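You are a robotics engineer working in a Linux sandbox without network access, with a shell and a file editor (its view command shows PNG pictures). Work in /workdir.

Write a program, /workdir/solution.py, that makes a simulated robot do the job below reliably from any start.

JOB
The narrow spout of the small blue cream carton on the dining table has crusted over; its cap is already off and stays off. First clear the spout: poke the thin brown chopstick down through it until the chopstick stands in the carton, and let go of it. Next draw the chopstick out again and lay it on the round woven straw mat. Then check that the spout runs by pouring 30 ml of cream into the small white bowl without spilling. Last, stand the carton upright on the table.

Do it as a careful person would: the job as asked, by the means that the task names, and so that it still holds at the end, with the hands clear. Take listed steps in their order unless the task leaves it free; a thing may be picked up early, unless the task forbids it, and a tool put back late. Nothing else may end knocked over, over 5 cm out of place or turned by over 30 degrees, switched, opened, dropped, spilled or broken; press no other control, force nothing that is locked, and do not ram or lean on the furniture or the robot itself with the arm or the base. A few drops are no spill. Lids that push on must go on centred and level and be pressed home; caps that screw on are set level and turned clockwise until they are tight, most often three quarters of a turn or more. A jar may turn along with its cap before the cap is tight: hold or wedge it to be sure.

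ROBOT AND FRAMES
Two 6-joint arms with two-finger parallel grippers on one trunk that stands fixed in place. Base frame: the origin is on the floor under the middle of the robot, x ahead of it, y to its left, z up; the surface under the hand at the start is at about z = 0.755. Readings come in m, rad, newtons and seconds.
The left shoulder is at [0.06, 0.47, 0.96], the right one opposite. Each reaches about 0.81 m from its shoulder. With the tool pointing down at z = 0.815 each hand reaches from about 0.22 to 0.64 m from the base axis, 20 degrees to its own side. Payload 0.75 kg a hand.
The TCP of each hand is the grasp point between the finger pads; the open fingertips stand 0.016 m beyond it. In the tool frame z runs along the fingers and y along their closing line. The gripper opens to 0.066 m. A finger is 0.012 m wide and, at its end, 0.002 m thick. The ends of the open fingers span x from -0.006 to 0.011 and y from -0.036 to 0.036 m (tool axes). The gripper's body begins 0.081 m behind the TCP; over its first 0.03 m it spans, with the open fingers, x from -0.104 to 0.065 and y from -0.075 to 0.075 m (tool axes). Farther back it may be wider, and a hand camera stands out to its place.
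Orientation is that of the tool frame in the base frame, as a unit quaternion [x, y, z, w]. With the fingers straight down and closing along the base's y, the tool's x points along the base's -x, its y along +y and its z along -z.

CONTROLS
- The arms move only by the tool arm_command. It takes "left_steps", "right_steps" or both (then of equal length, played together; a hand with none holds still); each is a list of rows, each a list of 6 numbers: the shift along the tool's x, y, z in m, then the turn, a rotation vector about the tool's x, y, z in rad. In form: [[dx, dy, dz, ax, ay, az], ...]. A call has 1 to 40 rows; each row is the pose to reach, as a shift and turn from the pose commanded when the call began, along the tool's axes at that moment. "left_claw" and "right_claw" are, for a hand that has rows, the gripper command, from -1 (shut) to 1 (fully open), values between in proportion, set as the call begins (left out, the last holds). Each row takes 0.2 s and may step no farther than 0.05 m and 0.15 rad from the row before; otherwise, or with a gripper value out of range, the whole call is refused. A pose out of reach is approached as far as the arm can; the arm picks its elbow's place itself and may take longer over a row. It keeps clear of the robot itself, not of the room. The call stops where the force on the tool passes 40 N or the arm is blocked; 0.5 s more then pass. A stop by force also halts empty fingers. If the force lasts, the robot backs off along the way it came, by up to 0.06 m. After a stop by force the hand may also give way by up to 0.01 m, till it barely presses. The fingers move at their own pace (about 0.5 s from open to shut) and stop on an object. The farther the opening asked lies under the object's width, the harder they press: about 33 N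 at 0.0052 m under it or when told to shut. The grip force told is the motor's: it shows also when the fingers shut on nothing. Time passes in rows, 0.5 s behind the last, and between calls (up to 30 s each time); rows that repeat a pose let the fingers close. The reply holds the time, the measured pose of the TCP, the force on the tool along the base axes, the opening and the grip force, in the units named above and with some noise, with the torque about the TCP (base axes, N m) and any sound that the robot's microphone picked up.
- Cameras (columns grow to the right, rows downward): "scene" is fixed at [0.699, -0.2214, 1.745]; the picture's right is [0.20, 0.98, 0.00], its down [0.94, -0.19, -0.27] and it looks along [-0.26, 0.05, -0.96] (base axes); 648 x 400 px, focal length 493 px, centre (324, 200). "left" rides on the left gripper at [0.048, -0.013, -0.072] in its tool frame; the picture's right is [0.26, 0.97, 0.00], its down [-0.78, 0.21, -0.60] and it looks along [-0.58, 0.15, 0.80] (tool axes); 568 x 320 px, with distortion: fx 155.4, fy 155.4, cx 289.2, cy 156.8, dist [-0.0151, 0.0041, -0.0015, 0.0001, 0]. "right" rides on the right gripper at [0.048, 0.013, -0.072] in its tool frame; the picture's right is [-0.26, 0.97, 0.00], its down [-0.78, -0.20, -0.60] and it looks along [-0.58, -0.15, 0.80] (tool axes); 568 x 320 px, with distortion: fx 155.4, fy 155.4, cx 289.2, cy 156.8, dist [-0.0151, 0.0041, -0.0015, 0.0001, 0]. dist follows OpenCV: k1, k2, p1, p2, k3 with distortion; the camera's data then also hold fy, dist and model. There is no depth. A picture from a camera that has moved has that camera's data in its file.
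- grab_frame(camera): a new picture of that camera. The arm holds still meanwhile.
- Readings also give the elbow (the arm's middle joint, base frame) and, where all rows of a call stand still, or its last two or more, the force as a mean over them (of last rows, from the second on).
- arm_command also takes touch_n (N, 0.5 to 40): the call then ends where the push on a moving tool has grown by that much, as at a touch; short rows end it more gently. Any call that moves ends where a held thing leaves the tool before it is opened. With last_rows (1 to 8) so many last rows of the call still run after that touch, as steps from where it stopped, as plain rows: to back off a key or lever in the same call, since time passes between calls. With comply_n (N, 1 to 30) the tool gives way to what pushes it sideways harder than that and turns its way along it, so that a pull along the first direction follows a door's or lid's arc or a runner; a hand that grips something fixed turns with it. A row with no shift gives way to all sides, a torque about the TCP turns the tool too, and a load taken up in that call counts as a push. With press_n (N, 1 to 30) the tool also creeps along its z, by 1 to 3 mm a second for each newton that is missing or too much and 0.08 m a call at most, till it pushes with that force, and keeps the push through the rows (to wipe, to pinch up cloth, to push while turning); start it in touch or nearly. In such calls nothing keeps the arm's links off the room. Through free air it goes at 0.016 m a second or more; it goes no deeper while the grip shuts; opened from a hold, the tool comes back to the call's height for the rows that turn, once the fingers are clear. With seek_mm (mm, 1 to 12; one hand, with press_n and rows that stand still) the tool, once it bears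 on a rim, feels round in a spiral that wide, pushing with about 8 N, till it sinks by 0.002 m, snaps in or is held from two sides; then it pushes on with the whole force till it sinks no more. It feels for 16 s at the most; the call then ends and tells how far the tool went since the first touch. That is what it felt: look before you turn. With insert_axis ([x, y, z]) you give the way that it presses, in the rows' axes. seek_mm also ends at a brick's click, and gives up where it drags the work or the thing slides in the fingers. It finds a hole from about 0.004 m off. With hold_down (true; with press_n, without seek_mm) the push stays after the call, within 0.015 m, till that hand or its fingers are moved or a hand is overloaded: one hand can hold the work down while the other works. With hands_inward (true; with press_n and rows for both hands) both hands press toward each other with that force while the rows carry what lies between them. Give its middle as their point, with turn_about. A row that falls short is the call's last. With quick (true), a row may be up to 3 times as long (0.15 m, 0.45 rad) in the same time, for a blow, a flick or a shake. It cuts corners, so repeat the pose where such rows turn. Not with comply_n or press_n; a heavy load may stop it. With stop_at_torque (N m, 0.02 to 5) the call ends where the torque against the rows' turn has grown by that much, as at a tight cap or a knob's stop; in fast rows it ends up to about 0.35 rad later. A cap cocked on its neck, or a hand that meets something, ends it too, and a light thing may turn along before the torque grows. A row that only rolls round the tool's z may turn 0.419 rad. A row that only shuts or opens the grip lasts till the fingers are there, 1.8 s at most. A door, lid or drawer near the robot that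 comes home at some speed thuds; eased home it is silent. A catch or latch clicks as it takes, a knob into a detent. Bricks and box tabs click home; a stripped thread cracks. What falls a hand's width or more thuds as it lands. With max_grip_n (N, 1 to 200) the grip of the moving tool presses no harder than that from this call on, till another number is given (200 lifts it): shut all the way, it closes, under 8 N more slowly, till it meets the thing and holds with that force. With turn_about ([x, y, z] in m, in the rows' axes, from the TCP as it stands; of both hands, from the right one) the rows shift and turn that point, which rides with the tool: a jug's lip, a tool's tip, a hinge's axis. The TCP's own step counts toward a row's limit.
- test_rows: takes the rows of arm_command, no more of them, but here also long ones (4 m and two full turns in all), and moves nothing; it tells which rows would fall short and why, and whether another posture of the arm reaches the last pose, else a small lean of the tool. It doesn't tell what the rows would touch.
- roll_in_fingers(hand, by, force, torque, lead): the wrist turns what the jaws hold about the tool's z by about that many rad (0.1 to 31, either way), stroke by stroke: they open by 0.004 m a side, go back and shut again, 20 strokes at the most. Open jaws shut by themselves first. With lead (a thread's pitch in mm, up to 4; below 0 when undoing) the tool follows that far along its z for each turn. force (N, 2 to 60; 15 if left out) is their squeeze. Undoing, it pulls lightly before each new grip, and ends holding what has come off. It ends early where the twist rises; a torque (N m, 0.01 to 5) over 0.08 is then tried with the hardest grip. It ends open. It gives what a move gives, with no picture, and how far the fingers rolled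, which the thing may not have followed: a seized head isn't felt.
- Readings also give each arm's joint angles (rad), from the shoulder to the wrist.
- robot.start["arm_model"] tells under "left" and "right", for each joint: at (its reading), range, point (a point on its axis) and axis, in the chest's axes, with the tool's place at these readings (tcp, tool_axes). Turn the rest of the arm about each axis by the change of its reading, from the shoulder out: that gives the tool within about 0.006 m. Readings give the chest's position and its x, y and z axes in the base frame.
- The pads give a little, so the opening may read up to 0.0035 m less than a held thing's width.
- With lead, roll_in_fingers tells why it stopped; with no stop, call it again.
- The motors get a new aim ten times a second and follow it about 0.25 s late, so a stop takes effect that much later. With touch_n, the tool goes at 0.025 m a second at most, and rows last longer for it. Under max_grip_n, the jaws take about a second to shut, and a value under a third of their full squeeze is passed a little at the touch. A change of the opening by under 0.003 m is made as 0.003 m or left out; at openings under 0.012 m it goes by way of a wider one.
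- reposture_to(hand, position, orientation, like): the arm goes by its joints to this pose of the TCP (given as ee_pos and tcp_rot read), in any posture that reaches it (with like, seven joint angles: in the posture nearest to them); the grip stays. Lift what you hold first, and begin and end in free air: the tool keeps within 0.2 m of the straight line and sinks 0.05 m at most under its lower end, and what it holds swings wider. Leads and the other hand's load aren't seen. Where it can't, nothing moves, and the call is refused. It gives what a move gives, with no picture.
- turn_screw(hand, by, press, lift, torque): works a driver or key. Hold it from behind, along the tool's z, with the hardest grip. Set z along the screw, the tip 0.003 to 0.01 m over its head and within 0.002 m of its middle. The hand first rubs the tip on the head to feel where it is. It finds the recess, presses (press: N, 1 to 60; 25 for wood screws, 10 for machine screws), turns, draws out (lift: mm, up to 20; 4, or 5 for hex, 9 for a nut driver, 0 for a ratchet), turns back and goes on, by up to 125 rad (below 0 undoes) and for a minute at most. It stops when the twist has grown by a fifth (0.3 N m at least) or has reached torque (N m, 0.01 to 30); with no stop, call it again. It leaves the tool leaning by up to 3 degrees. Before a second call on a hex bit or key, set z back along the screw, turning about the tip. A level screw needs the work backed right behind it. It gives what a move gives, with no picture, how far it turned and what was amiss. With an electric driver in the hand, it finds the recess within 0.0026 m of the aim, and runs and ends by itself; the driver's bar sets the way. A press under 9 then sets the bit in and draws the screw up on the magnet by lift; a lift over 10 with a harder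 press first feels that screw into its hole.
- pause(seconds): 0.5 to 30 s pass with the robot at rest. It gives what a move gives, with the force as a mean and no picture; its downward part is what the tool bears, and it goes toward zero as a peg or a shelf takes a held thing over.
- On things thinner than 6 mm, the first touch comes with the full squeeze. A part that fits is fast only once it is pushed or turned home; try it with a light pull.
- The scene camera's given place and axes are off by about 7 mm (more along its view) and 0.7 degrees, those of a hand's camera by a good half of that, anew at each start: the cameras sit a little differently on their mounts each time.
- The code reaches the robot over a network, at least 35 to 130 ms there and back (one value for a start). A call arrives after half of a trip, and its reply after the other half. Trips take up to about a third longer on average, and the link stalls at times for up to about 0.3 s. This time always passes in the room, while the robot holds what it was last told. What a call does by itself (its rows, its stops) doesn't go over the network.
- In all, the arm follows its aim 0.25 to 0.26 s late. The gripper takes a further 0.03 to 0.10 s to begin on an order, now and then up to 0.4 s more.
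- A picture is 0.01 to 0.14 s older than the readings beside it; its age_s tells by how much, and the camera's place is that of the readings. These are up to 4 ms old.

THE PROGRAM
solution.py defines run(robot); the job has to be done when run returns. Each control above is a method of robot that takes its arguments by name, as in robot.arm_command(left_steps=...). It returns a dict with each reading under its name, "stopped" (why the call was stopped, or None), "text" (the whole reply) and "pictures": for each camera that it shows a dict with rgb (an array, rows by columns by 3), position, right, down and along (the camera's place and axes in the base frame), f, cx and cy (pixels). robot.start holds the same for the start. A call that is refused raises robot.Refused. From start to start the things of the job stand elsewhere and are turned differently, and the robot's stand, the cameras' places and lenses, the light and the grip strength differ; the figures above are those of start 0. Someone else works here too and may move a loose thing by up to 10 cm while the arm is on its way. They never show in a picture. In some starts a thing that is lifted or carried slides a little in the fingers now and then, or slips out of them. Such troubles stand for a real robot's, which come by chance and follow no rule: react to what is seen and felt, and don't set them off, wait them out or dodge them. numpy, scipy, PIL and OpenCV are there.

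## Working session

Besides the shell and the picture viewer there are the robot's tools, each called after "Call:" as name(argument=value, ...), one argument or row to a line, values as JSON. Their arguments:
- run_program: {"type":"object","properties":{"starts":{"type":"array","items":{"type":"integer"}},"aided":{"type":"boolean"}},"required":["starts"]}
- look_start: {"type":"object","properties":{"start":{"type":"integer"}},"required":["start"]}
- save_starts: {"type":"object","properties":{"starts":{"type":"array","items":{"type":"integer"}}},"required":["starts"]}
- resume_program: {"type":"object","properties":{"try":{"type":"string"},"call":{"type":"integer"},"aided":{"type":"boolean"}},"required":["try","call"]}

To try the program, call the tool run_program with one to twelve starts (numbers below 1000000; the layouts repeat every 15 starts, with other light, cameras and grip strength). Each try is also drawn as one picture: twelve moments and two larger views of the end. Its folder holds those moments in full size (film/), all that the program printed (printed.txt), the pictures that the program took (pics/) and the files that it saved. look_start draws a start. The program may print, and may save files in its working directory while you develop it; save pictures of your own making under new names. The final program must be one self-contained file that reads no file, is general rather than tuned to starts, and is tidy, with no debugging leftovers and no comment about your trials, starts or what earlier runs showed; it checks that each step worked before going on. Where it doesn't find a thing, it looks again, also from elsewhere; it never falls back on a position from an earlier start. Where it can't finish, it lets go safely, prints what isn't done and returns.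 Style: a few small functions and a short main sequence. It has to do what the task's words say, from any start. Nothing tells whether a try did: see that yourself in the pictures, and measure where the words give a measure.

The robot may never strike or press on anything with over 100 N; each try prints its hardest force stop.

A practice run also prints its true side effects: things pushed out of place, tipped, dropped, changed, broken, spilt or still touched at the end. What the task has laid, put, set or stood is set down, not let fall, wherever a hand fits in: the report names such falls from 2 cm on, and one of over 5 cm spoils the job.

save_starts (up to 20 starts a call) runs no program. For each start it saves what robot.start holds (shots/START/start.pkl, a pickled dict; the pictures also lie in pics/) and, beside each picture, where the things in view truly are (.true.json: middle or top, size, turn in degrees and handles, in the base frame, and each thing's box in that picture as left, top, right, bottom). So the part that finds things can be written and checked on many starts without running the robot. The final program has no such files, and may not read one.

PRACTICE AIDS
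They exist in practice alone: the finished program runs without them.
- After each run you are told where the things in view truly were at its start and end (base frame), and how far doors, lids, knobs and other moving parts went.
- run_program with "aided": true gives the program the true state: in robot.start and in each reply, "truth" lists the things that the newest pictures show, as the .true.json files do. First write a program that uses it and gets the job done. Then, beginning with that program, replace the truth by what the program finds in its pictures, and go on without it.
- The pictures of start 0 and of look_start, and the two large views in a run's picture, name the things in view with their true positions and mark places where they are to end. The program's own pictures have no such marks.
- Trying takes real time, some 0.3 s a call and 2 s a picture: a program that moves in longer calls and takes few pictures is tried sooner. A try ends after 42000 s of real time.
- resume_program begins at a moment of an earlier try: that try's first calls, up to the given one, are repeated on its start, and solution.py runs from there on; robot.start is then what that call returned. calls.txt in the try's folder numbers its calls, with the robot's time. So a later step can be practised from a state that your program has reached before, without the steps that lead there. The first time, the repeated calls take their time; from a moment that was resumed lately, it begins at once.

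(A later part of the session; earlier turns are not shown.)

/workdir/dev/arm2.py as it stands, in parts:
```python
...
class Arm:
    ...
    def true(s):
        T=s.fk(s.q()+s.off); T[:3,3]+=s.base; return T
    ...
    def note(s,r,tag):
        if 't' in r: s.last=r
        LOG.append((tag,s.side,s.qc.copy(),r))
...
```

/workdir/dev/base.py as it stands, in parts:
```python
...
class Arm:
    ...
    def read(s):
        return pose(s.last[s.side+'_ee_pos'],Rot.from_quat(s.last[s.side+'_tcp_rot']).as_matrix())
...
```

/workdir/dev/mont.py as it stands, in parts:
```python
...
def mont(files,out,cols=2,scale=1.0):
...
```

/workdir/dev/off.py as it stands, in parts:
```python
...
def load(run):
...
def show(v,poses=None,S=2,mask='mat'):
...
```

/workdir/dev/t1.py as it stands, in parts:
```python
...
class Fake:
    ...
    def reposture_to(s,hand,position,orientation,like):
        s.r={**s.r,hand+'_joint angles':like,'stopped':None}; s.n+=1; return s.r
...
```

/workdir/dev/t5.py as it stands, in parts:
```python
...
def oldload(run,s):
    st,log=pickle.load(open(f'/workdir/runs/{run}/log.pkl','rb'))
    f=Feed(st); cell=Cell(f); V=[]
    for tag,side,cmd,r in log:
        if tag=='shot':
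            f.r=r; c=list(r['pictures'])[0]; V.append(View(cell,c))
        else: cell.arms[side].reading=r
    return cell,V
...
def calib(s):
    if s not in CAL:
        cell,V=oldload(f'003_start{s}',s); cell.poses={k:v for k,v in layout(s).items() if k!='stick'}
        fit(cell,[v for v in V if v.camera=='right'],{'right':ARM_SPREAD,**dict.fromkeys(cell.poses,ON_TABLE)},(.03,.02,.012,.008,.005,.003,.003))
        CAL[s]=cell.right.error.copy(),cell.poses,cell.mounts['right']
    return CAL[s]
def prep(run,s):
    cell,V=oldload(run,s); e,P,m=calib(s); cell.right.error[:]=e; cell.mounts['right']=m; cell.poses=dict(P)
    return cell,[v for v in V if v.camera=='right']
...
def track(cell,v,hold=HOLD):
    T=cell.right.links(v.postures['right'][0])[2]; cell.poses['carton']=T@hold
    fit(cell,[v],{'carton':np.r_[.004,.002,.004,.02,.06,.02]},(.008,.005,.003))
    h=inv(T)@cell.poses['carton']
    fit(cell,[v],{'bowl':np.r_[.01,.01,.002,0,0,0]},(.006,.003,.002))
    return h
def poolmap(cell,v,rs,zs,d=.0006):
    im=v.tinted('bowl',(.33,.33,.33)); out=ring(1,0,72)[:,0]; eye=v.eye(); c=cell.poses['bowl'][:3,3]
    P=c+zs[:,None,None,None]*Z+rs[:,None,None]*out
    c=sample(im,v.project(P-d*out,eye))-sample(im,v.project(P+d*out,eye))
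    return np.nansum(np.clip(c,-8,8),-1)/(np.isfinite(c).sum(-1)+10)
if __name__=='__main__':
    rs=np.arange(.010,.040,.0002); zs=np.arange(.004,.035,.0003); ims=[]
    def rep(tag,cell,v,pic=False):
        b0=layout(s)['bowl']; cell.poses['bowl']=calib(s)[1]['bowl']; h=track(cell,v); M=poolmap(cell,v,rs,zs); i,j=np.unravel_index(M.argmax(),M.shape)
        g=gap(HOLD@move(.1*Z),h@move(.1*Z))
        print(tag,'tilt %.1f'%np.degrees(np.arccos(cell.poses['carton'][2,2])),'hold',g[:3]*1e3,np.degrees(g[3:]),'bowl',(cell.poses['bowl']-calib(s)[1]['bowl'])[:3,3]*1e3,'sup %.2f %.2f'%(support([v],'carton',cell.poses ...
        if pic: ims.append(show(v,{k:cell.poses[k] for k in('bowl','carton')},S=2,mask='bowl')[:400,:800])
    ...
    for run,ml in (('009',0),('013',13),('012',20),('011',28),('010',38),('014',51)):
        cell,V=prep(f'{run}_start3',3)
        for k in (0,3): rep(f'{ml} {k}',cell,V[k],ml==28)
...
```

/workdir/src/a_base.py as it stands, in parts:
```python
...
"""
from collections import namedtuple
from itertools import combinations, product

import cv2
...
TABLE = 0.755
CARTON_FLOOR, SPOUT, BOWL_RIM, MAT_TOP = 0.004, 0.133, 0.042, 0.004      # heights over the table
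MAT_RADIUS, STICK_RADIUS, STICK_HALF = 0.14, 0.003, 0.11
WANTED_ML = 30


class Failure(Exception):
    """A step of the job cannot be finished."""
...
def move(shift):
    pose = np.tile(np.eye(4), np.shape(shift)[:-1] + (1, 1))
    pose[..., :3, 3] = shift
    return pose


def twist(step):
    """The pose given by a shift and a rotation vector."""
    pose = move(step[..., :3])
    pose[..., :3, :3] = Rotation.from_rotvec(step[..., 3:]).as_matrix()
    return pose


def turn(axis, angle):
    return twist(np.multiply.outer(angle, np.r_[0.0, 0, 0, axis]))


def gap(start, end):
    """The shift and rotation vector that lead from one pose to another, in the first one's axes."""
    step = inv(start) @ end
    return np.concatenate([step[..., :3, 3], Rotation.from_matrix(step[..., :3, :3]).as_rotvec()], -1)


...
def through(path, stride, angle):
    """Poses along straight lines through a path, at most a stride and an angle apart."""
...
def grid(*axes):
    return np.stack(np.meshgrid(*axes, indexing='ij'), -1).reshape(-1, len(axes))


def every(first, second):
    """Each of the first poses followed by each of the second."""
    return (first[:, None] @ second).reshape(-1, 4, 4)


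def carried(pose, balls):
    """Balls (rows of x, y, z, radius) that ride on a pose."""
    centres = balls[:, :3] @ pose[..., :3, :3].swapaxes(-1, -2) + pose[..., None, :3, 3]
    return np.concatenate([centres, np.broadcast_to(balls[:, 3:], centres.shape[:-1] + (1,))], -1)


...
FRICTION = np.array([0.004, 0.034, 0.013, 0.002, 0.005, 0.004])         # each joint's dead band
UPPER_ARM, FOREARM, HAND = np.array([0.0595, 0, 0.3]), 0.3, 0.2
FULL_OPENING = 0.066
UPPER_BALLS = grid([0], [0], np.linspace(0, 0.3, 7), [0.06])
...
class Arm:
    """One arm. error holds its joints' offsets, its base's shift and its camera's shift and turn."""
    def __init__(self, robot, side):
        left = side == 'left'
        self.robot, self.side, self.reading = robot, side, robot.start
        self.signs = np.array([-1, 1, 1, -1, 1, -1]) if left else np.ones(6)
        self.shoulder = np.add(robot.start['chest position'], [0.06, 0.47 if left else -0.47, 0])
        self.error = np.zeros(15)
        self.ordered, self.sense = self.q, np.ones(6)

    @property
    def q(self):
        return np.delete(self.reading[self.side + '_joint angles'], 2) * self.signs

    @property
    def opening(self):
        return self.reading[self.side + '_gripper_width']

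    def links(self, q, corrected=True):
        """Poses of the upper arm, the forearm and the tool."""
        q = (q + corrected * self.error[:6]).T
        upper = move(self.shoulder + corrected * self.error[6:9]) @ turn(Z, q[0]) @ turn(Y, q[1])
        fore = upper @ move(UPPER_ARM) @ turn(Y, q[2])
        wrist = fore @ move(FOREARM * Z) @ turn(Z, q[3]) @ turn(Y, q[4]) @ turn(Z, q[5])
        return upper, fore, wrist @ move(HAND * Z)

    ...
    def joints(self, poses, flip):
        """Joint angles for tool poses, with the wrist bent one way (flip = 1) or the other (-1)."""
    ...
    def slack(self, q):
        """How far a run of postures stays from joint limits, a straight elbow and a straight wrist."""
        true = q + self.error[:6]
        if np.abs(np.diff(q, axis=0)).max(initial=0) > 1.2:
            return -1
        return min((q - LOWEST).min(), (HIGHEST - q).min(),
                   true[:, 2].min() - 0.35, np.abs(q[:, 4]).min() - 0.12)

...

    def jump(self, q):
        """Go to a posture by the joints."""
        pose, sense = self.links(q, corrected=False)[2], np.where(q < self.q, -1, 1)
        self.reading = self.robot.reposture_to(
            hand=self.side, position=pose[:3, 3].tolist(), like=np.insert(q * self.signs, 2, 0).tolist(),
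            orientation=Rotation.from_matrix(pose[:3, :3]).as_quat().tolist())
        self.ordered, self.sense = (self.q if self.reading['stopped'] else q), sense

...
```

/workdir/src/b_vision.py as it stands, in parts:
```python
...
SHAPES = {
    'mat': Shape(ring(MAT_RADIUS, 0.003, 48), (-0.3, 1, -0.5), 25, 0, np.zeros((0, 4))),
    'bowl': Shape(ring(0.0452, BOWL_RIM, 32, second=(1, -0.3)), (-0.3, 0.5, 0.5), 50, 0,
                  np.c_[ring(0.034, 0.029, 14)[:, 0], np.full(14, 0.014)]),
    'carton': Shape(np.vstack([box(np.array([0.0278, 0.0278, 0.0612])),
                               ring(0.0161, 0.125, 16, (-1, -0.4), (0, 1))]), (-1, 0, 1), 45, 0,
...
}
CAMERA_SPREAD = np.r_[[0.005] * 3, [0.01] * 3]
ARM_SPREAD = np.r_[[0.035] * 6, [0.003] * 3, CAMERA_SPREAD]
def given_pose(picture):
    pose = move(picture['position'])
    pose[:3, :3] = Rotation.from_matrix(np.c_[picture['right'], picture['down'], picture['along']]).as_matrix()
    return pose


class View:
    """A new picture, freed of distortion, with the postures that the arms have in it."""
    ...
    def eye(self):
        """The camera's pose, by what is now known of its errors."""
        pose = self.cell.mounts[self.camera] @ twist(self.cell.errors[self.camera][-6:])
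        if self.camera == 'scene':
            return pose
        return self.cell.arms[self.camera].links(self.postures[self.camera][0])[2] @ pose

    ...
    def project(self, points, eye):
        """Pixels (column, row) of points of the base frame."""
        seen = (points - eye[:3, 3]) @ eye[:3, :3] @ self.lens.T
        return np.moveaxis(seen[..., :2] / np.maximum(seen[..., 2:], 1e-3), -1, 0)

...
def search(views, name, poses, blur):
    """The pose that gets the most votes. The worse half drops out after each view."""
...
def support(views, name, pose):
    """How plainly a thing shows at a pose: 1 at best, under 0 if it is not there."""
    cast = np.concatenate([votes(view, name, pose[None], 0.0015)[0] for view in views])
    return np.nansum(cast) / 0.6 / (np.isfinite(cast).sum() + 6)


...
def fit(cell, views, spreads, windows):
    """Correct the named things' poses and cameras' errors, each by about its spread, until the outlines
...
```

View /workdir/start0/pics/000_scene.png

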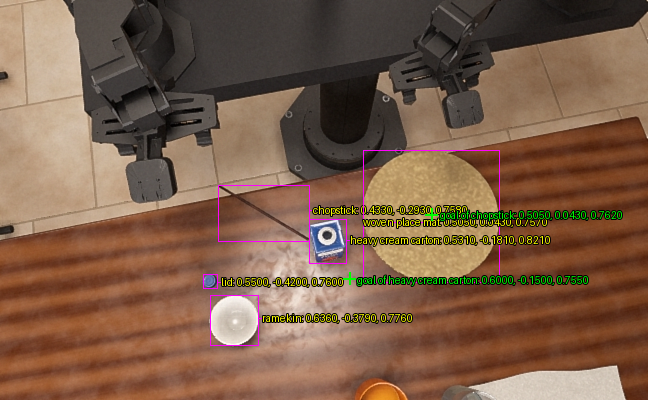

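```bash
cd /workdir; export OMP_NUM_THREADS=1 OPENBLAS_NUM_THREADS=1
sed -i "s#    f=Feed(st); cell=Cell(f); V=\[\]#    st0=pickle.load(open(f'/workdir/shots/{s}/start.pkl','rb')); f=Feed(st0); cell=Cell(f); V=[]\n    if not st.get('pictures'): cell.right.reading=st#" dev/t5.py; time python dev/t5.py
```

```text
0 0 tilt 79.9 hold [ 2.33  0.56 -3.47] [-1.55  0.43  0.09] bowl [-0.16  1.26 -1.74] sup 0.48 0.75 z 19.9 r 10.0 s 3.7
0 3 tilt 80.1 hold [ 2.57  0.56 -3.67] [-1.61  0.57  0.55] bowl [-0.08  0.59 -1.7 ] sup 0.51 0.76 z 17.2 r 11.6 s 3.5
13 0 tilt 80.2 hold [ 2.21  0.53 -3.51] [-1.46  0.3   0.17] bowl [-0.06  1.96 -0.93] sup 0.47 0.75 z 16.6 r 27.0 s 5.6
13 3 tilt 79.8 hold [ 2.72  0.58 -3.66] [-1.65  0.51  0.43] bowl [ 0.41  0.6  -0.89] sup 0.51 0.76 z 16.3 r 27.0 s 6.4
20 0 tilt 80.0 hold [ 2.42  0.58 -3.48] [-1.48  0.44  0.16] bowl [-0.21  1.42 -1.53] sup 0.45 0.77 z 20.8 r 31.0 s 4.6
20 3 tilt 79.1 hold [ 4.37  0.57 -4.11] [-1.07 -1.63 -0.1 ] bowl [ 0.17  0.57 -1.61] sup 0.47 0.74 z 20.2 r 31.0 s 6.1
28 0 tilt 79.8 hold [ 2.25  0.55 -3.46] [-1.47  0.28  0.31] bowl [-0.38  1.06 -1.42] sup 0.46 0.77 z 23.2 r 32.6 s 5.1
28 3 tilt 80.2 hold [ 2.59  0.55 -3.69] [-1.63  0.41  0.48] bowl [ 0.7   0.67 -1.51] sup 0.52 0.78 z 22.0 r 32.8 s 5.8
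38 0 tilt 79.6 hold [ 2.56  0.56 -3.53] [-1.54  0.44  0.55] bowl [-0.14  1.37 -1.06] sup 0.46 0.77 z 25.0 r 34.4 s 6.1
38 3 tilt 80.4 hold [ 2.6   0.52 -3.51] [-1.74  0.58  0.43] bowl [ 0.15  1.31 -0.43] sup 0.50 0.74 z 27.1 r 31.0 s 4.3
51 0 tilt 80.2 hold [ 2.15  0.53 -3.54] [-1.49  0.25  0.3 ] bowl [-0.04  0.85 -1.5 ] sup 0.48 0.75 z 28.3 r 35.6 s 6.5
51 3 tilt 79.5 hold [ 2.58  0.54 -3.48] [-1.69  0.49  0.48] bowl [ 0.67  0.49 -0.33] sup 0.50 0.76 z 28.6 r 35.6 s 4.0
live3 73 8 tilt 71.4 hold [ 1.67  0.48 -3.36] [-1.37  0.15  0.42] bowl [ 0.14  1.55 -0.42] sup 0.49 0.77 z 4.0 r 17.2 s 4.0
live3 73 9 tilt 74.2 hold [ 1.67  0.49 -3.43] [-1.25  0.18  0.35] bowl [-0.03  1.31 -0.12] sup 0.45 0.77 z 21.1 r 10.4 s 3.8
live3 86 8 tilt 86.8 hold [ 2.4   0.61 -3.74] [-1.6   0.46  0.26] bowl [-0.71  0.03 -0.89] sup 0.49 0.65 z 20.2 r 10.0 s 4.3
live3 86 9 tilt 87.7 hold [ 2.57  0.58 -3.7 ] [-1.7   0.53  0.27] bowl [0.24 1.64 0.17] sup 0.51 0.63 z 17.5 r 10.2 s 4.4
live3 87 8 tilt 87.7 hold [ 2.5   0.6  -3.49] [-1.64  0.44  0.34] bowl [-0.28  0.77 -0.04] sup 0.51 0.60 z 6.1 r 17.2 s 4.7
live3 87 9 tilt 88.8 hold [ 2.07  0.65 -3.84] [-1.5   0.23  0.53] bowl [ 0.05  0.85 -0.77] sup 0.50 0.60 z 13.3 r 13.6 s 4.6
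live3 88 8 tilt 89.1 hold [ 2.56  0.57 -3.46] [-1.69  0.53  0.45] bowl [-0.45  0.08 -1.02] sup 0.53 0.59 z 7.6 r 18.2 s 5.4
live3 88 9 tilt 90.0 hold [ 2.54  0.64 -3.8 ] [-1.65  0.52  0.61] bowl [ 0.46  1.18 -0.17] sup 0.52 0.55 z 7.3 r 18.8 s 4.8
live3 89 8 tilt 89.9 hold [ 2.45  0.56 -3.68] [-1.6   0.43  0.53] bowl [ 0.07  0.68 -0.38] sup 0.51 0.59 z 13.6 r 23.2 s 6.4
live3 89 9 tilt 91.2 hold [ 2.38  0.58 -3.74] [-1.54  0.32  0.51] bowl [ 0.2   1.12 -1.48] sup 0.54 0.57 z 15.1 r 23.8 s 6.0
live3 90 8 tilt 91.1 hold [ 2.08  0.5  -3.69] [-1.55  0.12  0.56] bowl [ 0.64  0.92 -1.17] sup 0.54 0.62 z 18.1 r 27.2 s 5.5
live3 90 9 tilt 91.9 hold [ 2.34  0.58 -3.85] [-1.59  0.33  0.56] bowl [ 1.26  1.07 -1.22] sup 0.54 0.64 z 18.1 r 27.8 s 5.7
live3 91 8 tilt 91.8 hold [ 2.32  0.55 -3.79] [-1.52  0.26  0.52] bowl [ 0.95  0.71 -1.49] sup 0.52 0.58 z 19.9 r 30.0 s 5.0
live3 91 9 tilt 92.5 hold [ 2.15  0.57 -3.7 ] [-1.48  0.16  0.38] bowl [ 0.47  1.17 -1.12] sup 0.53 0.65 z 19.6 r 30.0 s 5.8
live3 93 8 tilt 93.8 hold [ 2.28  0.59 -3.73] [-1.57  0.36  0.25] bowl [-0.82  1.02 -0.92] sup 0.51 0.54 z 24.7 r 33.2 s 6.1
live3 93 9 tilt 94.6 hold [ 2.17  0.57 -3.75] [-1.54  0.23  0.2 ] bowl [ 1.12 -0.94 -2.39] sup 0.51 0.63 z 21.1 r 34.6 s 5.5
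live0 73 8 tilt 69.9 hold [-2.57  0.2  -2.57] [-0.76 -3.39 -0.27] bowl [-0.49  0.95 -1.73] sup 0.61 0.64 z 19.3 r 10.0 s 3.1
live0 73 9 tilt 72.2 hold [-2.41  0.27 -2.7 ] [-0.49 -3.32 -0.45] bowl [-0.54  1.59 -2.03] sup 0.63 0.70 z 22.9 r 10.0 s 3.0
live0 86 8 tilt 84.3 hold [-2.47  0.22 -2.56] [-0.59 -3.76 -0.8 ] bowl [-1.36  0.16 -2.41] sup 0.65 0.60 z 19.6 r 10.0 s 5.2
live0 86 9 tilt 85.4 hold [-2.42  0.24 -2.6 ] [-0.49 -3.72 -0.75] bowl [ 0.73  0.32 -3.84] sup 0.64 0.62 z 16.0 r 10.0 s 5.2
live0 87 8 tilt 85.4 hold [-2.45  0.27 -2.63] [-0.44 -3.8  -0.71] bowl [-1.47  1.05 -2.79] sup 0.63 0.58 z 14.8 r 12.8 s 4.9
live0 87 9 tilt 86.5 hold [-2.25  0.28 -2.81] [-0.54 -3.71 -0.77] bowl [ 1.01 -0.21 -3.22] sup 0.60 0.62 z 6.7 r 13.6 s 2.8
live0 88 8 tilt 86.3 hold [-2.31  0.26 -2.76] [-0.39 -3.74 -0.83] bowl [ 0.02 -0.53 -3.69] sup 0.59 0.61 z 6.7 r 20.4 s 6.8
live0 88 9 tilt 87.2 hold [-2.36  0.26 -2.64] [-0.42 -3.72 -0.95] bowl [-0.29  0.79 -1.99] sup 0.62 0.57 z 10.0 r 19.8 s 7.0
live0 89 8 tilt 87.1 hold [-2.38  0.28 -2.87] [-0.39 -3.81 -0.7 ] bowl [ 0.23 -1.01 -4.05] sup 0.57 0.61 z 11.8 r 22.8 s 6.1
live0 89 9 tilt 88.7 hold [-2.44  0.23 -2.66] [-0.45 -3.82 -0.66] bowl [ 0.34 -0.17 -4.13] sup 0.54 0.58 z 10.0 r 23.4 s 4.6
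live0 90 8 tilt 88.8 hold [-2.45  0.28 -2.63] [-0.52 -3.79 -0.42] bowl [-0.57 -0.26 -4.57] sup 0.56 0.60 z 13.0 r 27.2 s 6.6
live0 90 9 tilt 89.1 hold [-2.45  0.16 -2.7 ] [-0.77 -3.75 -0.55] bowl [ 1.06  0.44 -3.28] sup 0.57 0.61 z 13.6 r 27.6 s 5.5
live0 91 8 tilt 89.1 hold [-2.56  0.14 -2.57] [-0.76 -3.83 -0.5 ] bowl [ 0.79  1.4  -2.87] sup 0.59 0.59 z 16.0 r 30.0 s 6.3
live0 91 9 tilt 91.0 hold [-2.42  0.25 -2.57] [-0.59 -3.79 -0.87] bowl [ 0.73 -0.83 -3.73] sup 0.58 0.59 z 14.2 r 30.8 s 3.8
live0 93 8 tilt 91.3 hold [-2.41  0.23 -2.67] [-0.64 -3.79 -0.88] bowl [ 0.15 -1.09 -5.73] sup 0.58 0.60 z 21.7 r 33.8 s 6.7
live0 93 9 tilt 92.0 hold [-2.95  0.29 -2.33] [-0.25 -3.11 -0.8 ] bowl [ 0.67 -0.32 -4.14] sup 0.54 0.60 z 21.4 r 34.0 s 6.4
real	0m18.416s
user	0m16.987s
sys	0m0.836s
```

```bash
cd /workdir; cat dev/p7.py; ls runs/011_start3; grep -n "" runs/011_start3/calls.txt | cut -c1-150 | sed -n '55,125p'; head -5 runs/011_start3/printed.txt
```

```text
def run(robot):
    R=Arm(robot,'right')
    R.off=np.radians([0.6,0.02,-0.11,-1.02,-1.67,0.06]); R.base=np.array([-.0034,-.002,.0015])
    b=np.array([.612,-.315,.776]); G=pose([0,0,.855],aim(0,15,180))
    lipT=np.linalg.inv(G)@pose([0,0,.888],np.eye(3))
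    head=np.radians(-15); d=rot(Z*(head+np.radians(70)))@X
    def at(th,o=(0,0,0)):
        t=np.radians(th); Rc=rot(np.cross(Z,d)*t)@rot(Z*head)
        h=.797+.012+.037/np.sin(t)+max(0,.05/np.tan(t))+(75-min(th,75))*.002
        return pose(np.r_[b[:2],h]-d*.012+o,Rc)@np.linalg.inv(lipT)
    R.line(at(78)); robot.pause(seconds=3); R.shot()
    for o in (.03*d,.03*d+Z*.03,.03*d+Z*.01-X*.04,.04*d+Z*.04+X*.03):
        R.line(at(78,o)); R.shot()
    o=np.array([-.02,.14,.02])
    R.line(at(78,o)); 
    for th in (90,100,110,120): R.line(at(th,o)); robot.pause(seconds=3)
    robot.pause(seconds=20); R.shot(); R.shot('scene')
    pickle.dump((robot.start,LOG),open('log.pkl','wb'))
calls.txt
film
film.png
log.pkl
pics
printed.txt
solution.py
55:55 68.9 s pause
56:56 69.0 s grab_frame
57:57 69.8 s arm_command
58:58 69.9 s grab_frame
59:59 74.5 s pause
60:60 74.6 s grab_frame
61:61 75.4 s arm_command
62:62 75.5 s grab_frame
63:63 80.1 s pause
64:64 80.2 s grab_frame
65:65 81.0 s arm_command
66:66 81.1 s grab_frame
67:67 85.7 s pause
68:68 85.8 s grab_frame
69:69 86.6 s arm_command
70:70 86.7 s grab_frame
71:71 91.3 s pause
72:72 91.4 s grab_frame
73:73 92.3 s arm_command
74:74 92.4 s grab_frame
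75:75 97.0 s pause
76:76 97.2 s grab_frame
77:77 98.1 s arm_command
78:78 98.2 s grab_frame
79:79 102.8 s pause
80:80 102.9 s grab_frame
81:81 103.7 s arm_command
82:82 103.8 s grab_frame
83:83 108.4 s pause
84:84 109.6 s arm_command
85:85 113.2 s pause
86:86 113.3 s grab_frame
87:87 114.3 s arm_command
88:88 114.4 s grab_frame
89:89 115.4 s arm_command
90:90 115.5 s grab_frame
91:91 116.7 s arm_command
92:92 116.8 s grab_frame
93:93 118.5 s arm_command
94:94 118.5 s grab_frame
95:95 120.6 s arm_command
96:96 121.8 s arm_command
97:97 125.4 s pause
98:98 126.6 s arm_command
99:99 130.2 s pause
100:100 131.2 s arm_command
101:101 134.8 s pause
102:102 135.6 s arm_command
103:103 139.2 s pause
104:104 159.8 s pause
105:105 159.9 s grab_frame
106:106 160.0 s grab_frame
```

```bash
cd /workdir; export OMP_NUM_THREADS=1 OPENBLAS_NUM_THREADS=1; cat > dev/t6.py <<'E'
exec(open('/workdir/dev/t5.py').read().split("if __name__")[0])
rs=np.arange(.014,.040,.0002); zs=np.arange(.004,.035,.0003)
st,log=pickle.load(open('/workdir/runs/008_start3/log.pkl','rb'))
s=3
cell,V=prep('008_start3',3)
calls=[l.split() for l in open('runs/008_start3/calls.txt')]
shots=[(i,l) for i,l in enumerate(log) if l[0]=='shot' and 'right' in l[3]['pictures']]
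g=[c for c in calls if c[-1]=='grab_frame']; allshots=[i for i,l in enumerate(log) if l[0]=='shot']
ims=[]
for v,(i,l) in zip(V,shots):
    c=g[allshots.index(i)]
    if int(c[0])<60: continue
    cell.poses['bowl']=calib(s)[1]['bowl']; h=track(cell,v); M=poolmap(cell,v,rs,zs); a,j=np.unravel_index(M.argmax(),M.shape)
    print(c,'tilt %.1f'%np.degrees(np.arccos(cell.poses['carton'][2,2])),'z %.1f r %.1f s %.1f'%(zs[a]*1e3,rs[j]*1e3,M.max()))
    if int(c[0]) in (74,76,78,80,82,84,86,88): 
        im=np.clip(v.rgb[:,:,::-1],0,255).astype(np.uint8); px=v.project(cell.poses['bowl'][:3,3]+.03*Z,v.eye()).astype(int)
        im=cv2.resize(im[max(px[1]-70,0):px[1]+70,px[0]-70:px[0]+70],(420,420),interpolation=cv2.INTER_CUBIC); cv2.putText(im,c[0],(4,16),0,.55,(0,255,255),1); ims.append(im)
for run in ('013','012','011','010'):
    print(run,[l.split() for l in open(f'runs/{run}_start3/calls.txt') if 'pause' in l][-6:-5])
    cell,V=prep(f'{run}_start3',3); v=V[0]; track(cell,v)
    im=np.clip(v.rgb[:,:,::-1],0,255).astype(np.uint8); px=v.project(cell.poses['bowl'][:3,3]+.03*Z,v.eye()).astype(int)
    im=cv2.resize(im[max(px[1]-70,0):px[1]+70,px[0]-70:px[0]+70],(420,420),interpolation=cv2.INTER_CUBIC); cv2.putText(im,run,(4,16),0,.55,(0,255,255),1); ims.append(im)
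mont(ims,'m.png',4,1)
E
python dev/t6.py
```

```text
['60', '74.6', 's', 'grab_frame'] tilt 86.0 z 6.4 r 15.8 s 3.2
['62', '75.5', 's', 'grab_frame'] tilt 86.8 z 6.7 r 15.4 s 3.5
['64', '80.2', 's', 'grab_frame'] tilt 86.8 z 7.9 r 15.6 s 3.5
['66', '81.1', 's', 'grab_frame'] tilt 87.7 z 5.8 r 15.2 s 3.3
['68', '85.8', 's', 'grab_frame'] tilt 87.7 z 6.1 r 17.2 s 4.7
['70', '86.7', 's', 'grab_frame'] tilt 88.8 z 10.0 r 14.8 s 4.3
['72', '91.4', 's', 'grab_frame'] tilt 89.1 z 7.6 r 18.2 s 5.4
['74', '92.4', 's', 'grab_frame'] tilt 90.0 z 7.3 r 18.8 s 4.8
['76', '97.2', 's', 'grab_frame'] tilt 89.9 z 13.6 r 23.2 s 6.4
['78', '98.2', 's', 'grab_frame'] tilt 91.2 z 15.1 r 23.8 s 6.0
['80', '102.9', 's', 'grab_frame'] tilt 91.1 z 18.1 r 27.2 s 5.5
['82', '103.8', 's', 'grab_frame'] tilt 91.9 z 18.1 r 27.8 s 5.7
['84', '108.5', 's', 'grab_frame'] tilt 91.8 z 19.9 r 30.0 s 5.0
['86', '109.4', 's', 'grab_frame'] tilt 92.5 z 19.6 r 30.0 s 5.8
['88', '114.1', 's', 'grab_frame'] tilt 92.7 z 23.2 r 31.8 s 5.1
['90', '115.0', 's', 'grab_frame'] tilt 93.7 z 21.1 r 32.2 s 5.0
['92', '119.7', 's', 'grab_frame'] tilt 93.8 z 24.7 r 33.2 s 6.1
['94', '120.6', 's', 'grab_frame'] tilt 94.6 z 21.1 r 34.6 s 5.5
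['96', '125.3', 's', 'grab_frame'] tilt 94.6 z 24.4 r 35.2 s 5.7
['98', '126.2', 's', 'grab_frame'] tilt 95.8 z 24.7 r 35.2 s 5.2
['100', '130.9', 's', 'grab_frame'] tilt 95.6 z 27.1 r 36.0 s 5.3
['102', '131.8', 's', 'grab_frame'] tilt 96.5 z 27.4 r 36.0 s 6.0
['104', '136.5', 's', 'grab_frame'] tilt 96.6 z 29.5 r 36.2 s 5.3
['106', '137.6', 's', 'grab_frame'] tilt 97.4 z 30.7 r 36.0 s 6.0
['108', '142.3', 's', 'grab_frame'] tilt 97.4 z 32.2 r 36.2 s 5.5
['111', '143.9', 's', 'grab_frame'] tilt 82.3 z 34.6 r 36.8 s 5.6
['113', '145.6', 's', 'grab_frame'] tilt 61.0 z 31.9 r 37.6 s 5.0
013 [['77', '101.8', 's', 'pause']]
012 [['81', '107.6', 's', 'pause']]
011 [['85', '113.2', 's', 'pause']]
010 [['89', '118.8', 's', 'pause']]
```

View /workdir/m.png

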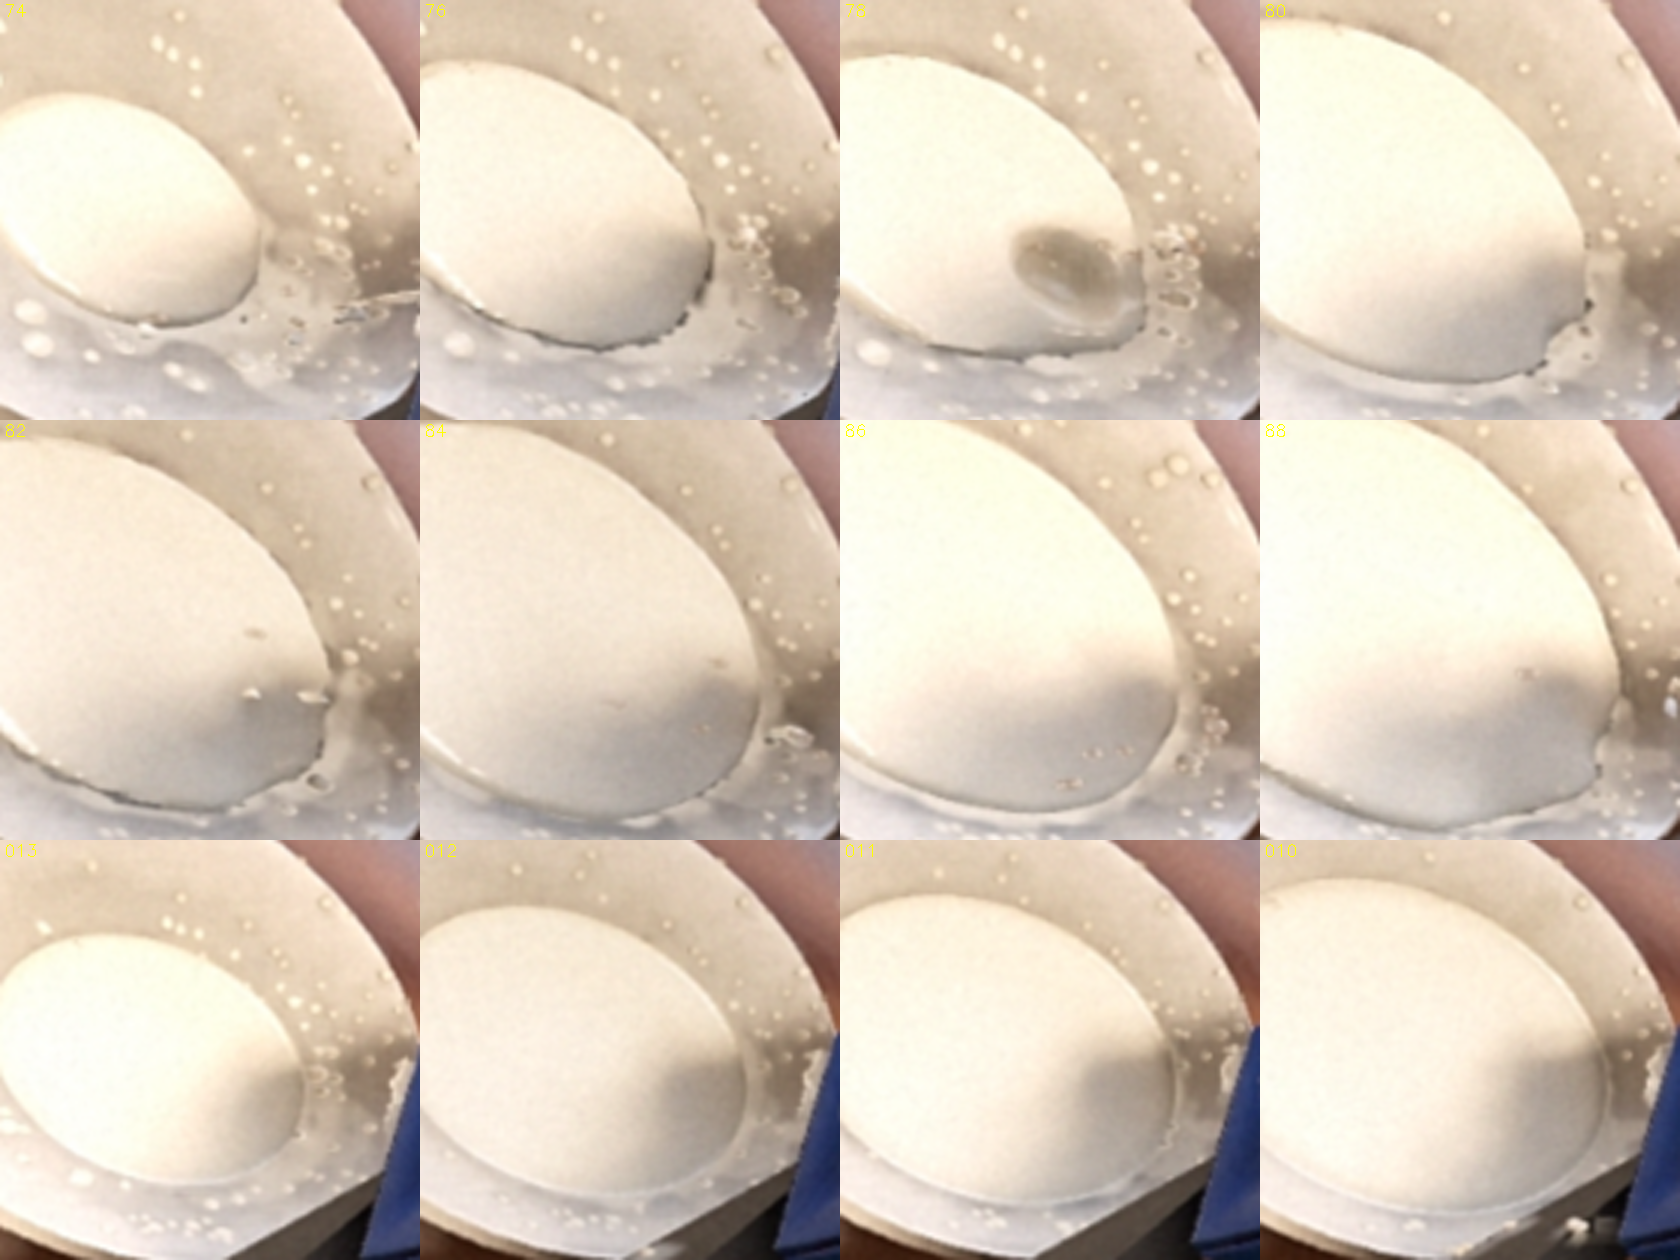

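```bash
cd /workdir
python - <<'E'
import re
p='/workdir/src/a_base.py'; s=open(p).read()
a=s.index("    def jump(self, q):")
s=s[:a]+'''    def note(self, reading, ordered):
        self.reading = reading
        self.ordered = self.q if reading['stopped'] else ordered
        if reading['stopped']:
            raise Failure(f"the {self.side} arm was stopped: {reading['stopped']}")

    def jump(self, q):
        """Go to a posture by the joints."""
        pose, self.sense = self.links(q, corrected=False)[2], np.where(q < self.q, -1, 1)
        self.note(self.robot.reposture_to(
            hand=self.side, position=pose[:3, 3].tolist(), like=np.insert(q * self.signs, 2, 0).tolist(),
            orientation=Rotation.from_matrix(pose[:3, :3]).as_quat().tolist()), q)

    def play(self, postures, **options):
        """Order a run of postures, one for each row."""
        for first in range(0, len(postures), 40):
            part = np.array(postures[first:first + 40])
            rows = gap(self.links(self.ordered, corrected=False)[2], self.links(part, corrected=False)[2])
            self.note(self.robot.arm_command(**{self.side + '_steps': rows.tolist()}, **options), part[-1])

    def follow(self, *path, pace=1.0):
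        """Move the tool in straight lines, leading each joint by its dead band."""
        wanted = self.joints(through([self.tool(), *path], 0.018 * pace, 0.08 * pace), self.flip)
        if self.slack(np.vstack([self.q, wanted])) < -0.1:
            raise Failure(f'the {self.side} arm cannot follow its path')
        last, lead, postures = self.q, self.ordered - self.q, []
        for q in wanted:
            sense = np.where(np.abs(q - last) > 0.002 * pace, np.sign(q - last), self.sense)
            lead = lead + (sense - self.sense) * FRICTION / 2
            postures.append(q + lead)
            last, self.sense = q, sense
        self.play(postures)

    def reach(self, *path, pace=1.0):
        """Follow a path and correct what the soft joints leave undone at its end."""
        self.follow(*path, pace=pace)
        for _ in range(2):
            miss = gap(self.tool(), path[-1])
            if norm(miss[:3]) > 0.0013 or norm(miss[3:]) > 0.007:
                self.follow(path[-1])

    def roll(self, goal):
        """Turn the last joint alone, gently."""
        angle = goal - self.q[5]
        sense, count = np.sign(angle), int(abs(angle) / 0.025) + 1
        angle += (sense - self.sense[5]) * FRICTION[5] / 2
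        self.sense[5] = sense
        self.play(self.ordered + np.outer(np.arange(1, count + 1) * angle / count, np.eye(6)[5]))

    def grip(self, opening, newtons=200):
        claw = {self.side + '_claw': 2 * opening / FULL_OPENING - 1}
        self.play([self.ordered] * 2, max_grip_n=newtons, **claw)

    def wait(self, seconds):
        self.reading = self.robot.pause(seconds=seconds)
'''
s=s.replace('''    @property
    def opening(self):''','''    @property
    def flip(self):
        return np.sign(self.q[4] + self.error[4])

    @property
    def opening(self):''')
open(p,'w').write(s)
p='/workdir/src/b_vision.py'; s=open(p).read()
s=s.replace("CAMERA_SPREAD = np.r_[[0.005] * 3, [0.01] * 3]","CAMERA_SPREAD = np.r_[[0.007] * 3, [0.01] * 3]")
open(p,'w').write(s)
E
cat > src/c_cell.py <<'E'

# ------------------------------------------------------------------------------- the robot's picture

# Postures high over the table; those to look from are as unlike each other as may be.
PARK = np.array([-0.5, -0.5, 2.25, 0.9, 1.3, -1.65])
LOOKOUTS = {
    'left': np.array([
        [-1.1, 0.2, 1.7, 0.4, 0.3, -1.1], [-1.0, 0.3, 1.4, 0.5, 1.1, 2.2], [-1.2, 0.6, 1.0, -2.6, -1.2, 2.2],
        [-0.2, 0.8, 0.7, -0.9, 1.5, -1.7], [-0.4, 0.5, 1.5, 2.0, -0.9, -0.8], [-0.8, 0.8, 0.6, 2.8, -1.1, -2.6]]),
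    'right': np.array([
        [0.6, -0.3, 2.4, 0.8, 0.3, 1.4], [1.2, -0.3, 2.3, -0.9, 0.6, -2.3], [1.2, 0.2, 1.7, -0.8, 1.4, -1.6],
        [1.0, 0.8, 0.7, 2.4, -1.5, -1.8], [1.1, 0.6, 1.1, 2.5, -1.6, 2.8], [0.2, 0.8, 0.7, 0.7, 1.8, 2.3],
        [-0.2, -0.6, 2.6, -2.2, -0.6, 1.8], [0.1, 0.6, 1.2, -2.2, -1.6, 0.7], [-0.1, 0.5, 1.2, 0.7, 1.8, -2.6],
        [-0.2, 0.5, 1.4, 1.0, 1.5, -1.0]])}
ON_TABLE = np.array([0.02, 0.02, 0, 0, 0, 0.2])                         # how freely a fit moves a thing
ROD = np.array([0.005, 0.005, 0, 0.05, 0.05, 0])
IN_FINGERS = np.array([0.004, 0.002, 0.004, 0.02, 0.06, 0.02])
SEEN, PLAIN = 0.15, 0.35                                                # supports: found, beyond doubt
PLATE_FRONT, PLATE_TOP = 0.17, 0.82                                     # the plate that bears the arms

# path: tool poses that have to be clear; later: poses after them that only have to be in reach.
Plan = namedtuple('Plan', 'cost path later q', defaults=((), None))


def table_places(name):
    """Poses that cover every way in which a thing can rest on the table."""
    if name == 'stick':
        lines = move(grid(np.arange(-0.56, 0.56, 0.004), [0], np.arange(-0.56, 0.56, 0.04)))
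        level = move([0.52, -0.1, TABLE + STICK_RADIUS]) @ turn(Z, np.arange(0, pi, 0.035)) @ turn(X, pi / 2)
        poses = every(level, lines)
        return poses[(np.abs(poses[:, 0, 3] - 0.52) < 0.28) & (np.abs(poses[:, 1, 3] + 0.1) < 0.46)]
    places = move(grid(np.arange(0.26, 0.84, 0.006), np.arange(-0.56, 0.38, 0.006), [TABLE]))
    return every(places, turn(Z, np.arange(0, pi / 2, pi / 12) if name == 'carton' else [0]))


def spout_places(carton):
    """Poses that cover every way in which the chopstick can stand in the carton."""
    play, lean = [-0.005, 0, 0.005], np.arange(-0.24, 0.25, 0.02)
    return carton @ twist(grid(play, play, [SPOUT], lean, lean, [0])) @ move((CARTON_FLOOR + STICK_HALF - SPOUT) * Z)


class Cell:
    """The arms, the cameras, where the things are and what the right hand holds."""

    def __init__(self, robot):
        self.robot = robot
        self.arms = {side: Arm(robot, side) for side in ('left', 'right')}
        self.left, self.right = self.arms.values()
        self.errors = {'scene': np.zeros(6), 'left': self.left.error, 'right': self.right.error}
        self.mounts = {camera: given_pose(robot.start['pictures'][camera]) for camera in self.errors}
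        for side, arm in self.arms.items():
            self.mounts[side] = inv(arm.tool()) @ self.mounts[side]
        self.poses = {}
        self.load = self.hold = self.origin = None      # the held thing, its pose in the tool, where it was
        self.way_out = None                             # a tool pose that frees the right hand

    def feel(self):
        """Bring the held thing's pose up to date, or notice that the fingers have lost it."""
        if self.load and self.right.opening < LEAST_WIDTH[self.load]:
            name, self.load = self.load, None
            del self.poses[name]
            raise Failure(f'the {name} slipped out of the fingers')
        if self.load:
            self.poses[self.load] = self.right.tool() @ self.hold

    def look(self, *cameras):
        self.feel()
        return [View(self, camera) for camera in cameras]

    def survey(self):
        """Look from many sides, find the things and learn the errors of joints and cameras."""
        self.park(self.right)
        views = []
        for side, arm in self.arms.items():
            for q in LOOKOUTS[side]:
                self.travel(arm, q)
                views += self.look(side)
            views += self.look('scene')
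            self.park(arm)
            views += self.look(side)
        self.calibrate(self.look('scene') + views)

    def calibrate(self, views):
        cameras = {'scene': CAMERA_SPREAD, 'left': ARM_SPREAD, 'right': ARM_SPREAD}
        sights = [view for view in views if view.camera == 'scene']
        for names, blur, windows in ((('carton', 'mat', 'bowl'), 0.006, (0.04, 0.03, 0.02, 0.012, 0.008)),
                                     (('carton', 'mat', 'bowl', 'cap'), 0.005, (0.012, 0.006, 0.004, 0.003))):
            for name in names:
                self.poses[name] = search(sights, name, table_places(name), blur)
            fit(self, views, {**cameras, **dict.fromkeys(names, ON_TABLE)}, windows)
            sights = views
        self.locate('stick', views)

    def settle(self, name, views, guess, spread):
        """Fit a thing from a guess on; gives its support and its pose."""
        self.poses[name] = guess
        fit(self, views, {name: spread}, (0.008, 0.005, 0.003))
        if name == 'stick':
            slid = self.poses[name] @ move(grid([0], [0], sorted(np.arange(-0.04, 0.041, 0.002), key=abs)))
            self.poses[name] = search(views, name, slid, 0.0015)
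        return support(views, name, self.poses[name]), self.poses.pop(name)

    def locate(self, name, views):
        """Find a loose thing, where it was last seen or else anywhere. False if it does not show."""
        spread, blur = (ROD, 0.003) if name == 'stick' else (ON_TABLE, 0.005)
        last = self.poses.get(name)
        found = [] if last is None else [self.settle(name, views, last, spread)]
        if not found or found[0][0] < PLAIN:
            for places in [table_places(name)] + ([spout_places(self.poses['carton'])] if name == 'stick' else []):
                found.append(self.settle(name, views, search(views, name, places, blur), spread))
        best, pose = max(found, key=lambda entry: entry[0])
        if best > SEEN or last is not None:
            self.poses[name] = pose if best > SEEN else last
        return best > SEEN

    def find(self, name, *cameras):
        """Locate a thing in new pictures, and from further lookouts if it does not show in these."""
        arm = self.left if self.load else self.right
        views = self.look(*cameras)
        for q in LOOKOUTS[arm.side]:
            if self.locate(name, views):
                return
            with suppress(Failure):
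                self.travel(arm, q)
            views += self.look(arm.side, 'scene')
        raise Failure(f'the {name} is not to be seen')

    def track(self, views):
        """Find the held thing between the fingers, where it may have slid or turned."""
        name, tool = self.load, self.right.tool()
        guess, spread = tool @ self.hold, IN_FINGERS
        if name == 'stick':
            pivots = twist(grid([0], [-0.003, 0, 0.003], [0.006, 0.01, 0.014], [0], np.arange(-1, 1, 0.01), [0]))
            guess, spread = search(views, name, tool @ pivots @ move(-0.01 * Z) @ self.hold, 0.003), ROD
        seen, pose = self.settle(name, views, guess, spread)
        if seen > SEEN:
            self.hold = inv(tool) @ pose
        self.feel()
        return seen > SEEN

    def clearance(self, arm, q, touch=(), opening=None):
        """The least distance, over a run of postures, between an arm with its load and anything else.
        The fingers and the load may meet what is named in touch."""
        other = self.left if arm is self.right else self.right
        body, tips = arm.balls(q, arm.opening if opening is None else opening)
        body, tips = body[:, len(UPPER_BALLS):].reshape(-1, 4), tips.reshape(-1, 4)
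        things = {name: carried(pose, SHAPES[name].balls) for name, pose in self.poses.items() if name != 'mat'}
        things['arm'] = np.vstack(other.balls(other.q, other.opening)) + [0, 0, 0, 0.03]
        if self.load and arm is self.right:
            del things[self.load]
            load = carried(arm.links(q)[2] @ self.hold, SHAPES[self.load].balls)
            tips = np.vstack([tips, load.reshape(-1, 4)])
        both, least = np.vstack([body, tips]), []
        for name, balls in things.items():
            own = body if name in touch else both
            least.append((cdist(own[:, :3], balls[:, :3]) - own[:, 3:] - balls[:, 3]).min())
        own = body if 'table' in touch else both
        plate = np.maximum(both[:, 0] - PLATE_FRONT, both[:, 2] - PLATE_TOP) - both[:, 3]
        return min(*least, plate.min(), (own[:, 2] - own[:, 3]).min() - TABLE + 0.005)

    def choose(self, arm, plans, touch=(), opening=None, flips=(1, -1)):
        """The cheapest plan that leaves the arm room, with the posture in which it begins."""
        self.feel()
        best, chosen = -np.inf, None
        for plan in sorted(plans, key=lambda plan: plan.cost):
            if 1 - plan.cost <= best:
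                break
            path = through([plan.path[0], *plan.path], 0.03, 0.15)
            poses = np.vstack([path, through([path[-1], *plan.later], 0.05, 0.15)]) if len(plan.later) else path
            for flip in flips:
                q = arm.joints(poses, flip)
                cost = plan.cost + 0.015 * np.abs(q[0] - arm.q).sum()
                ease = min(arm.slack(q) / 0.15, 1)
                if ease > 0.15 and ease - cost > best:
                    ease = min(ease, self.clearance(arm, q[:len(path)], touch, opening) / 0.015)
                    if ease > 0 and ease - cost > best:
                        best, chosen = ease - cost, plan._replace(q=q[0])
        if chosen is None:
            raise Failure(f'the {arm.side} arm has no room for its next move')
        return chosen

    def travel(self, arm, goal):
        """Go to a posture by the joints, straight or else by way of raised postures."""
        def raised(q, share):
            return np.r_[q[0], q[1:3] + share * ([-0.3, 1.5] - q[1:3]), q[3:]]

        def room(route):
            steps = [np.linspace(a, b, int(np.abs(b - a).max() / 0.08) + 2) for a, b in zip(route, route[1:])]
            return self.clearance(arm, np.vstack(steps))

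        self.feel()
        start = arm.q
        enough = min(0.04, room([start, start]) - 0.003, room([goal, goal]) - 0.003)
        routes = [[start, goal]] + [[start, raised(start, a), raised(goal, b), goal]
                                    for a, b in ((0.3, 0.3), (0.6, 0.6), (0.3, 1), (1, 0.3), (1, 1))]
        for route in sorted(routes, key=lambda route: -min(room(route), enough)):
            if room(route) < min(enough, 0.005) or np.abs(arm.q - start).max() > 0.2:
                break
            with suppress(self.robot.Refused):
                for a, b in zip(route, route[1:]):
                    for q in np.linspace(a, b, int((np.abs(b - a) / JUMP).max()) + 2)[1:]:
                        arm.jump(q)
                return
        raise Failure(f'the {arm.side} arm finds no free way')

    def park(self, arm):
        if np.abs(arm.q - PARK * arm.signs).max() > 0.15:
            self.travel(arm, PARK * arm.signs)
E
python - <<'E'
p='/workdir/src/a_base.py'; s=open(p).read()
s=s.replace("from collections import namedtuple\n","from collections import namedtuple\nfrom contextlib import suppress\n")
s=s.replace("WANTED_ML = 30\n","LEAST_WIDTH = {'stick': 0.0012, 'carton': 0.045}                        # of the fingers that hold it\nWANTED_ML = 30\n")
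s=s.replace("UPPER_ARM, FOREARM","JUMP = np.array([0.8, 0.6, 0.6, 1.3, 1.1, 1.6])                         # its longest way in one call\nUPPER_ARM, FOREARM",1)
open(p,'w').write(s)
E
python - <<'E'
import json
for s in (0,1,2): 
    j=json.load(open(f'/workdir/shots/{s}/pics/000_scene.true.json')); print([k for k in j], [ (t['name'],t['centre']) for t in j['things']])
E
```

```text
Traceback (most recent call last):
  File "<stdin>", line 3, in <module>
KeyError: 'centre'
```

```bash
cd /workdir; python - <<'E'
import json
for s in (0,1,2): 
    j=json.load(open(f'/workdir/shots/{s}/pics/000_scene.true.json'))
    for t in j['things']:
        if 'centre' not in t or s==0: print(s,str(t)[:230])
E
```

```text
0 {'name': 'chopstick', 'centre': [0.433, -0.293, 0.758], 'size': [0.006, 0.22, 0.006], 'yaw': 137.0, 'tilt': 0, 'foot_top_z': [0.755, 0.761], 'box': [218, 185, 309, 241]}
0 {'name': 'woven place mat', 'centre': [0.505, 0.043, 0.757], 'size': [0.28, 0.28, 0.004], 'yaw': -36.0, 'tilt': 0, 'foot_top_z': [0.755, 0.759], 'box': [363, 150, 499, 282]}
0 {'name': 'heavy cream carton', 'centre': [0.531, -0.181, 0.821], 'size': [0.057, 0.057, 0.133], 'yaw': 91.0, 'tilt': 0, 'foot_top_z': [0.755, 0.888], 'box': [309, 219, 346, 263]}
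0 {'name': 'ramekin', 'centre': [0.636, -0.379, 0.776], 'size': [0.09, 0.086, 0.041], 'yaw': -65.0, 'tilt': 0, 'foot_top_z': [0.755, 0.796], 'box': [210, 295, 258, 345]}
0 {'name': 'dining table', 'top': [0.6, -0.15, 0.755], 'size': [1.24, 0.38], 'yaw': 90.0}
0 {'name': 'lid', 'centre': [0.55, -0.42, 0.76], 'size': [0.027, 0.027, 0.011], 'yaw': 90.0, 'tilt': 0, 'foot_top_z': [0.755, 0.766], 'box': [203, 274, 217, 288]}
1 {'name': 'cream carton', 'top': [0.63, -0.089, 0.759], 'size': [0.038, 0.038], 'yaw': 40.0}
1 {'name': 'dining table', 'top': [0.55, -0.15, 0.755], 'size': [1.24, 0.38], 'yaw': 90.0}
2 {'name': 'cream carton', 'top': [0.377, -0.183, 0.759], 'size': [0.038, 0.038], 'yaw': -92.0}
2 {'name': 'dining table', 'top': [0.55, -0.15, 0.755], 'size': [1.24, 0.38], 'yaw': 90.0}
```

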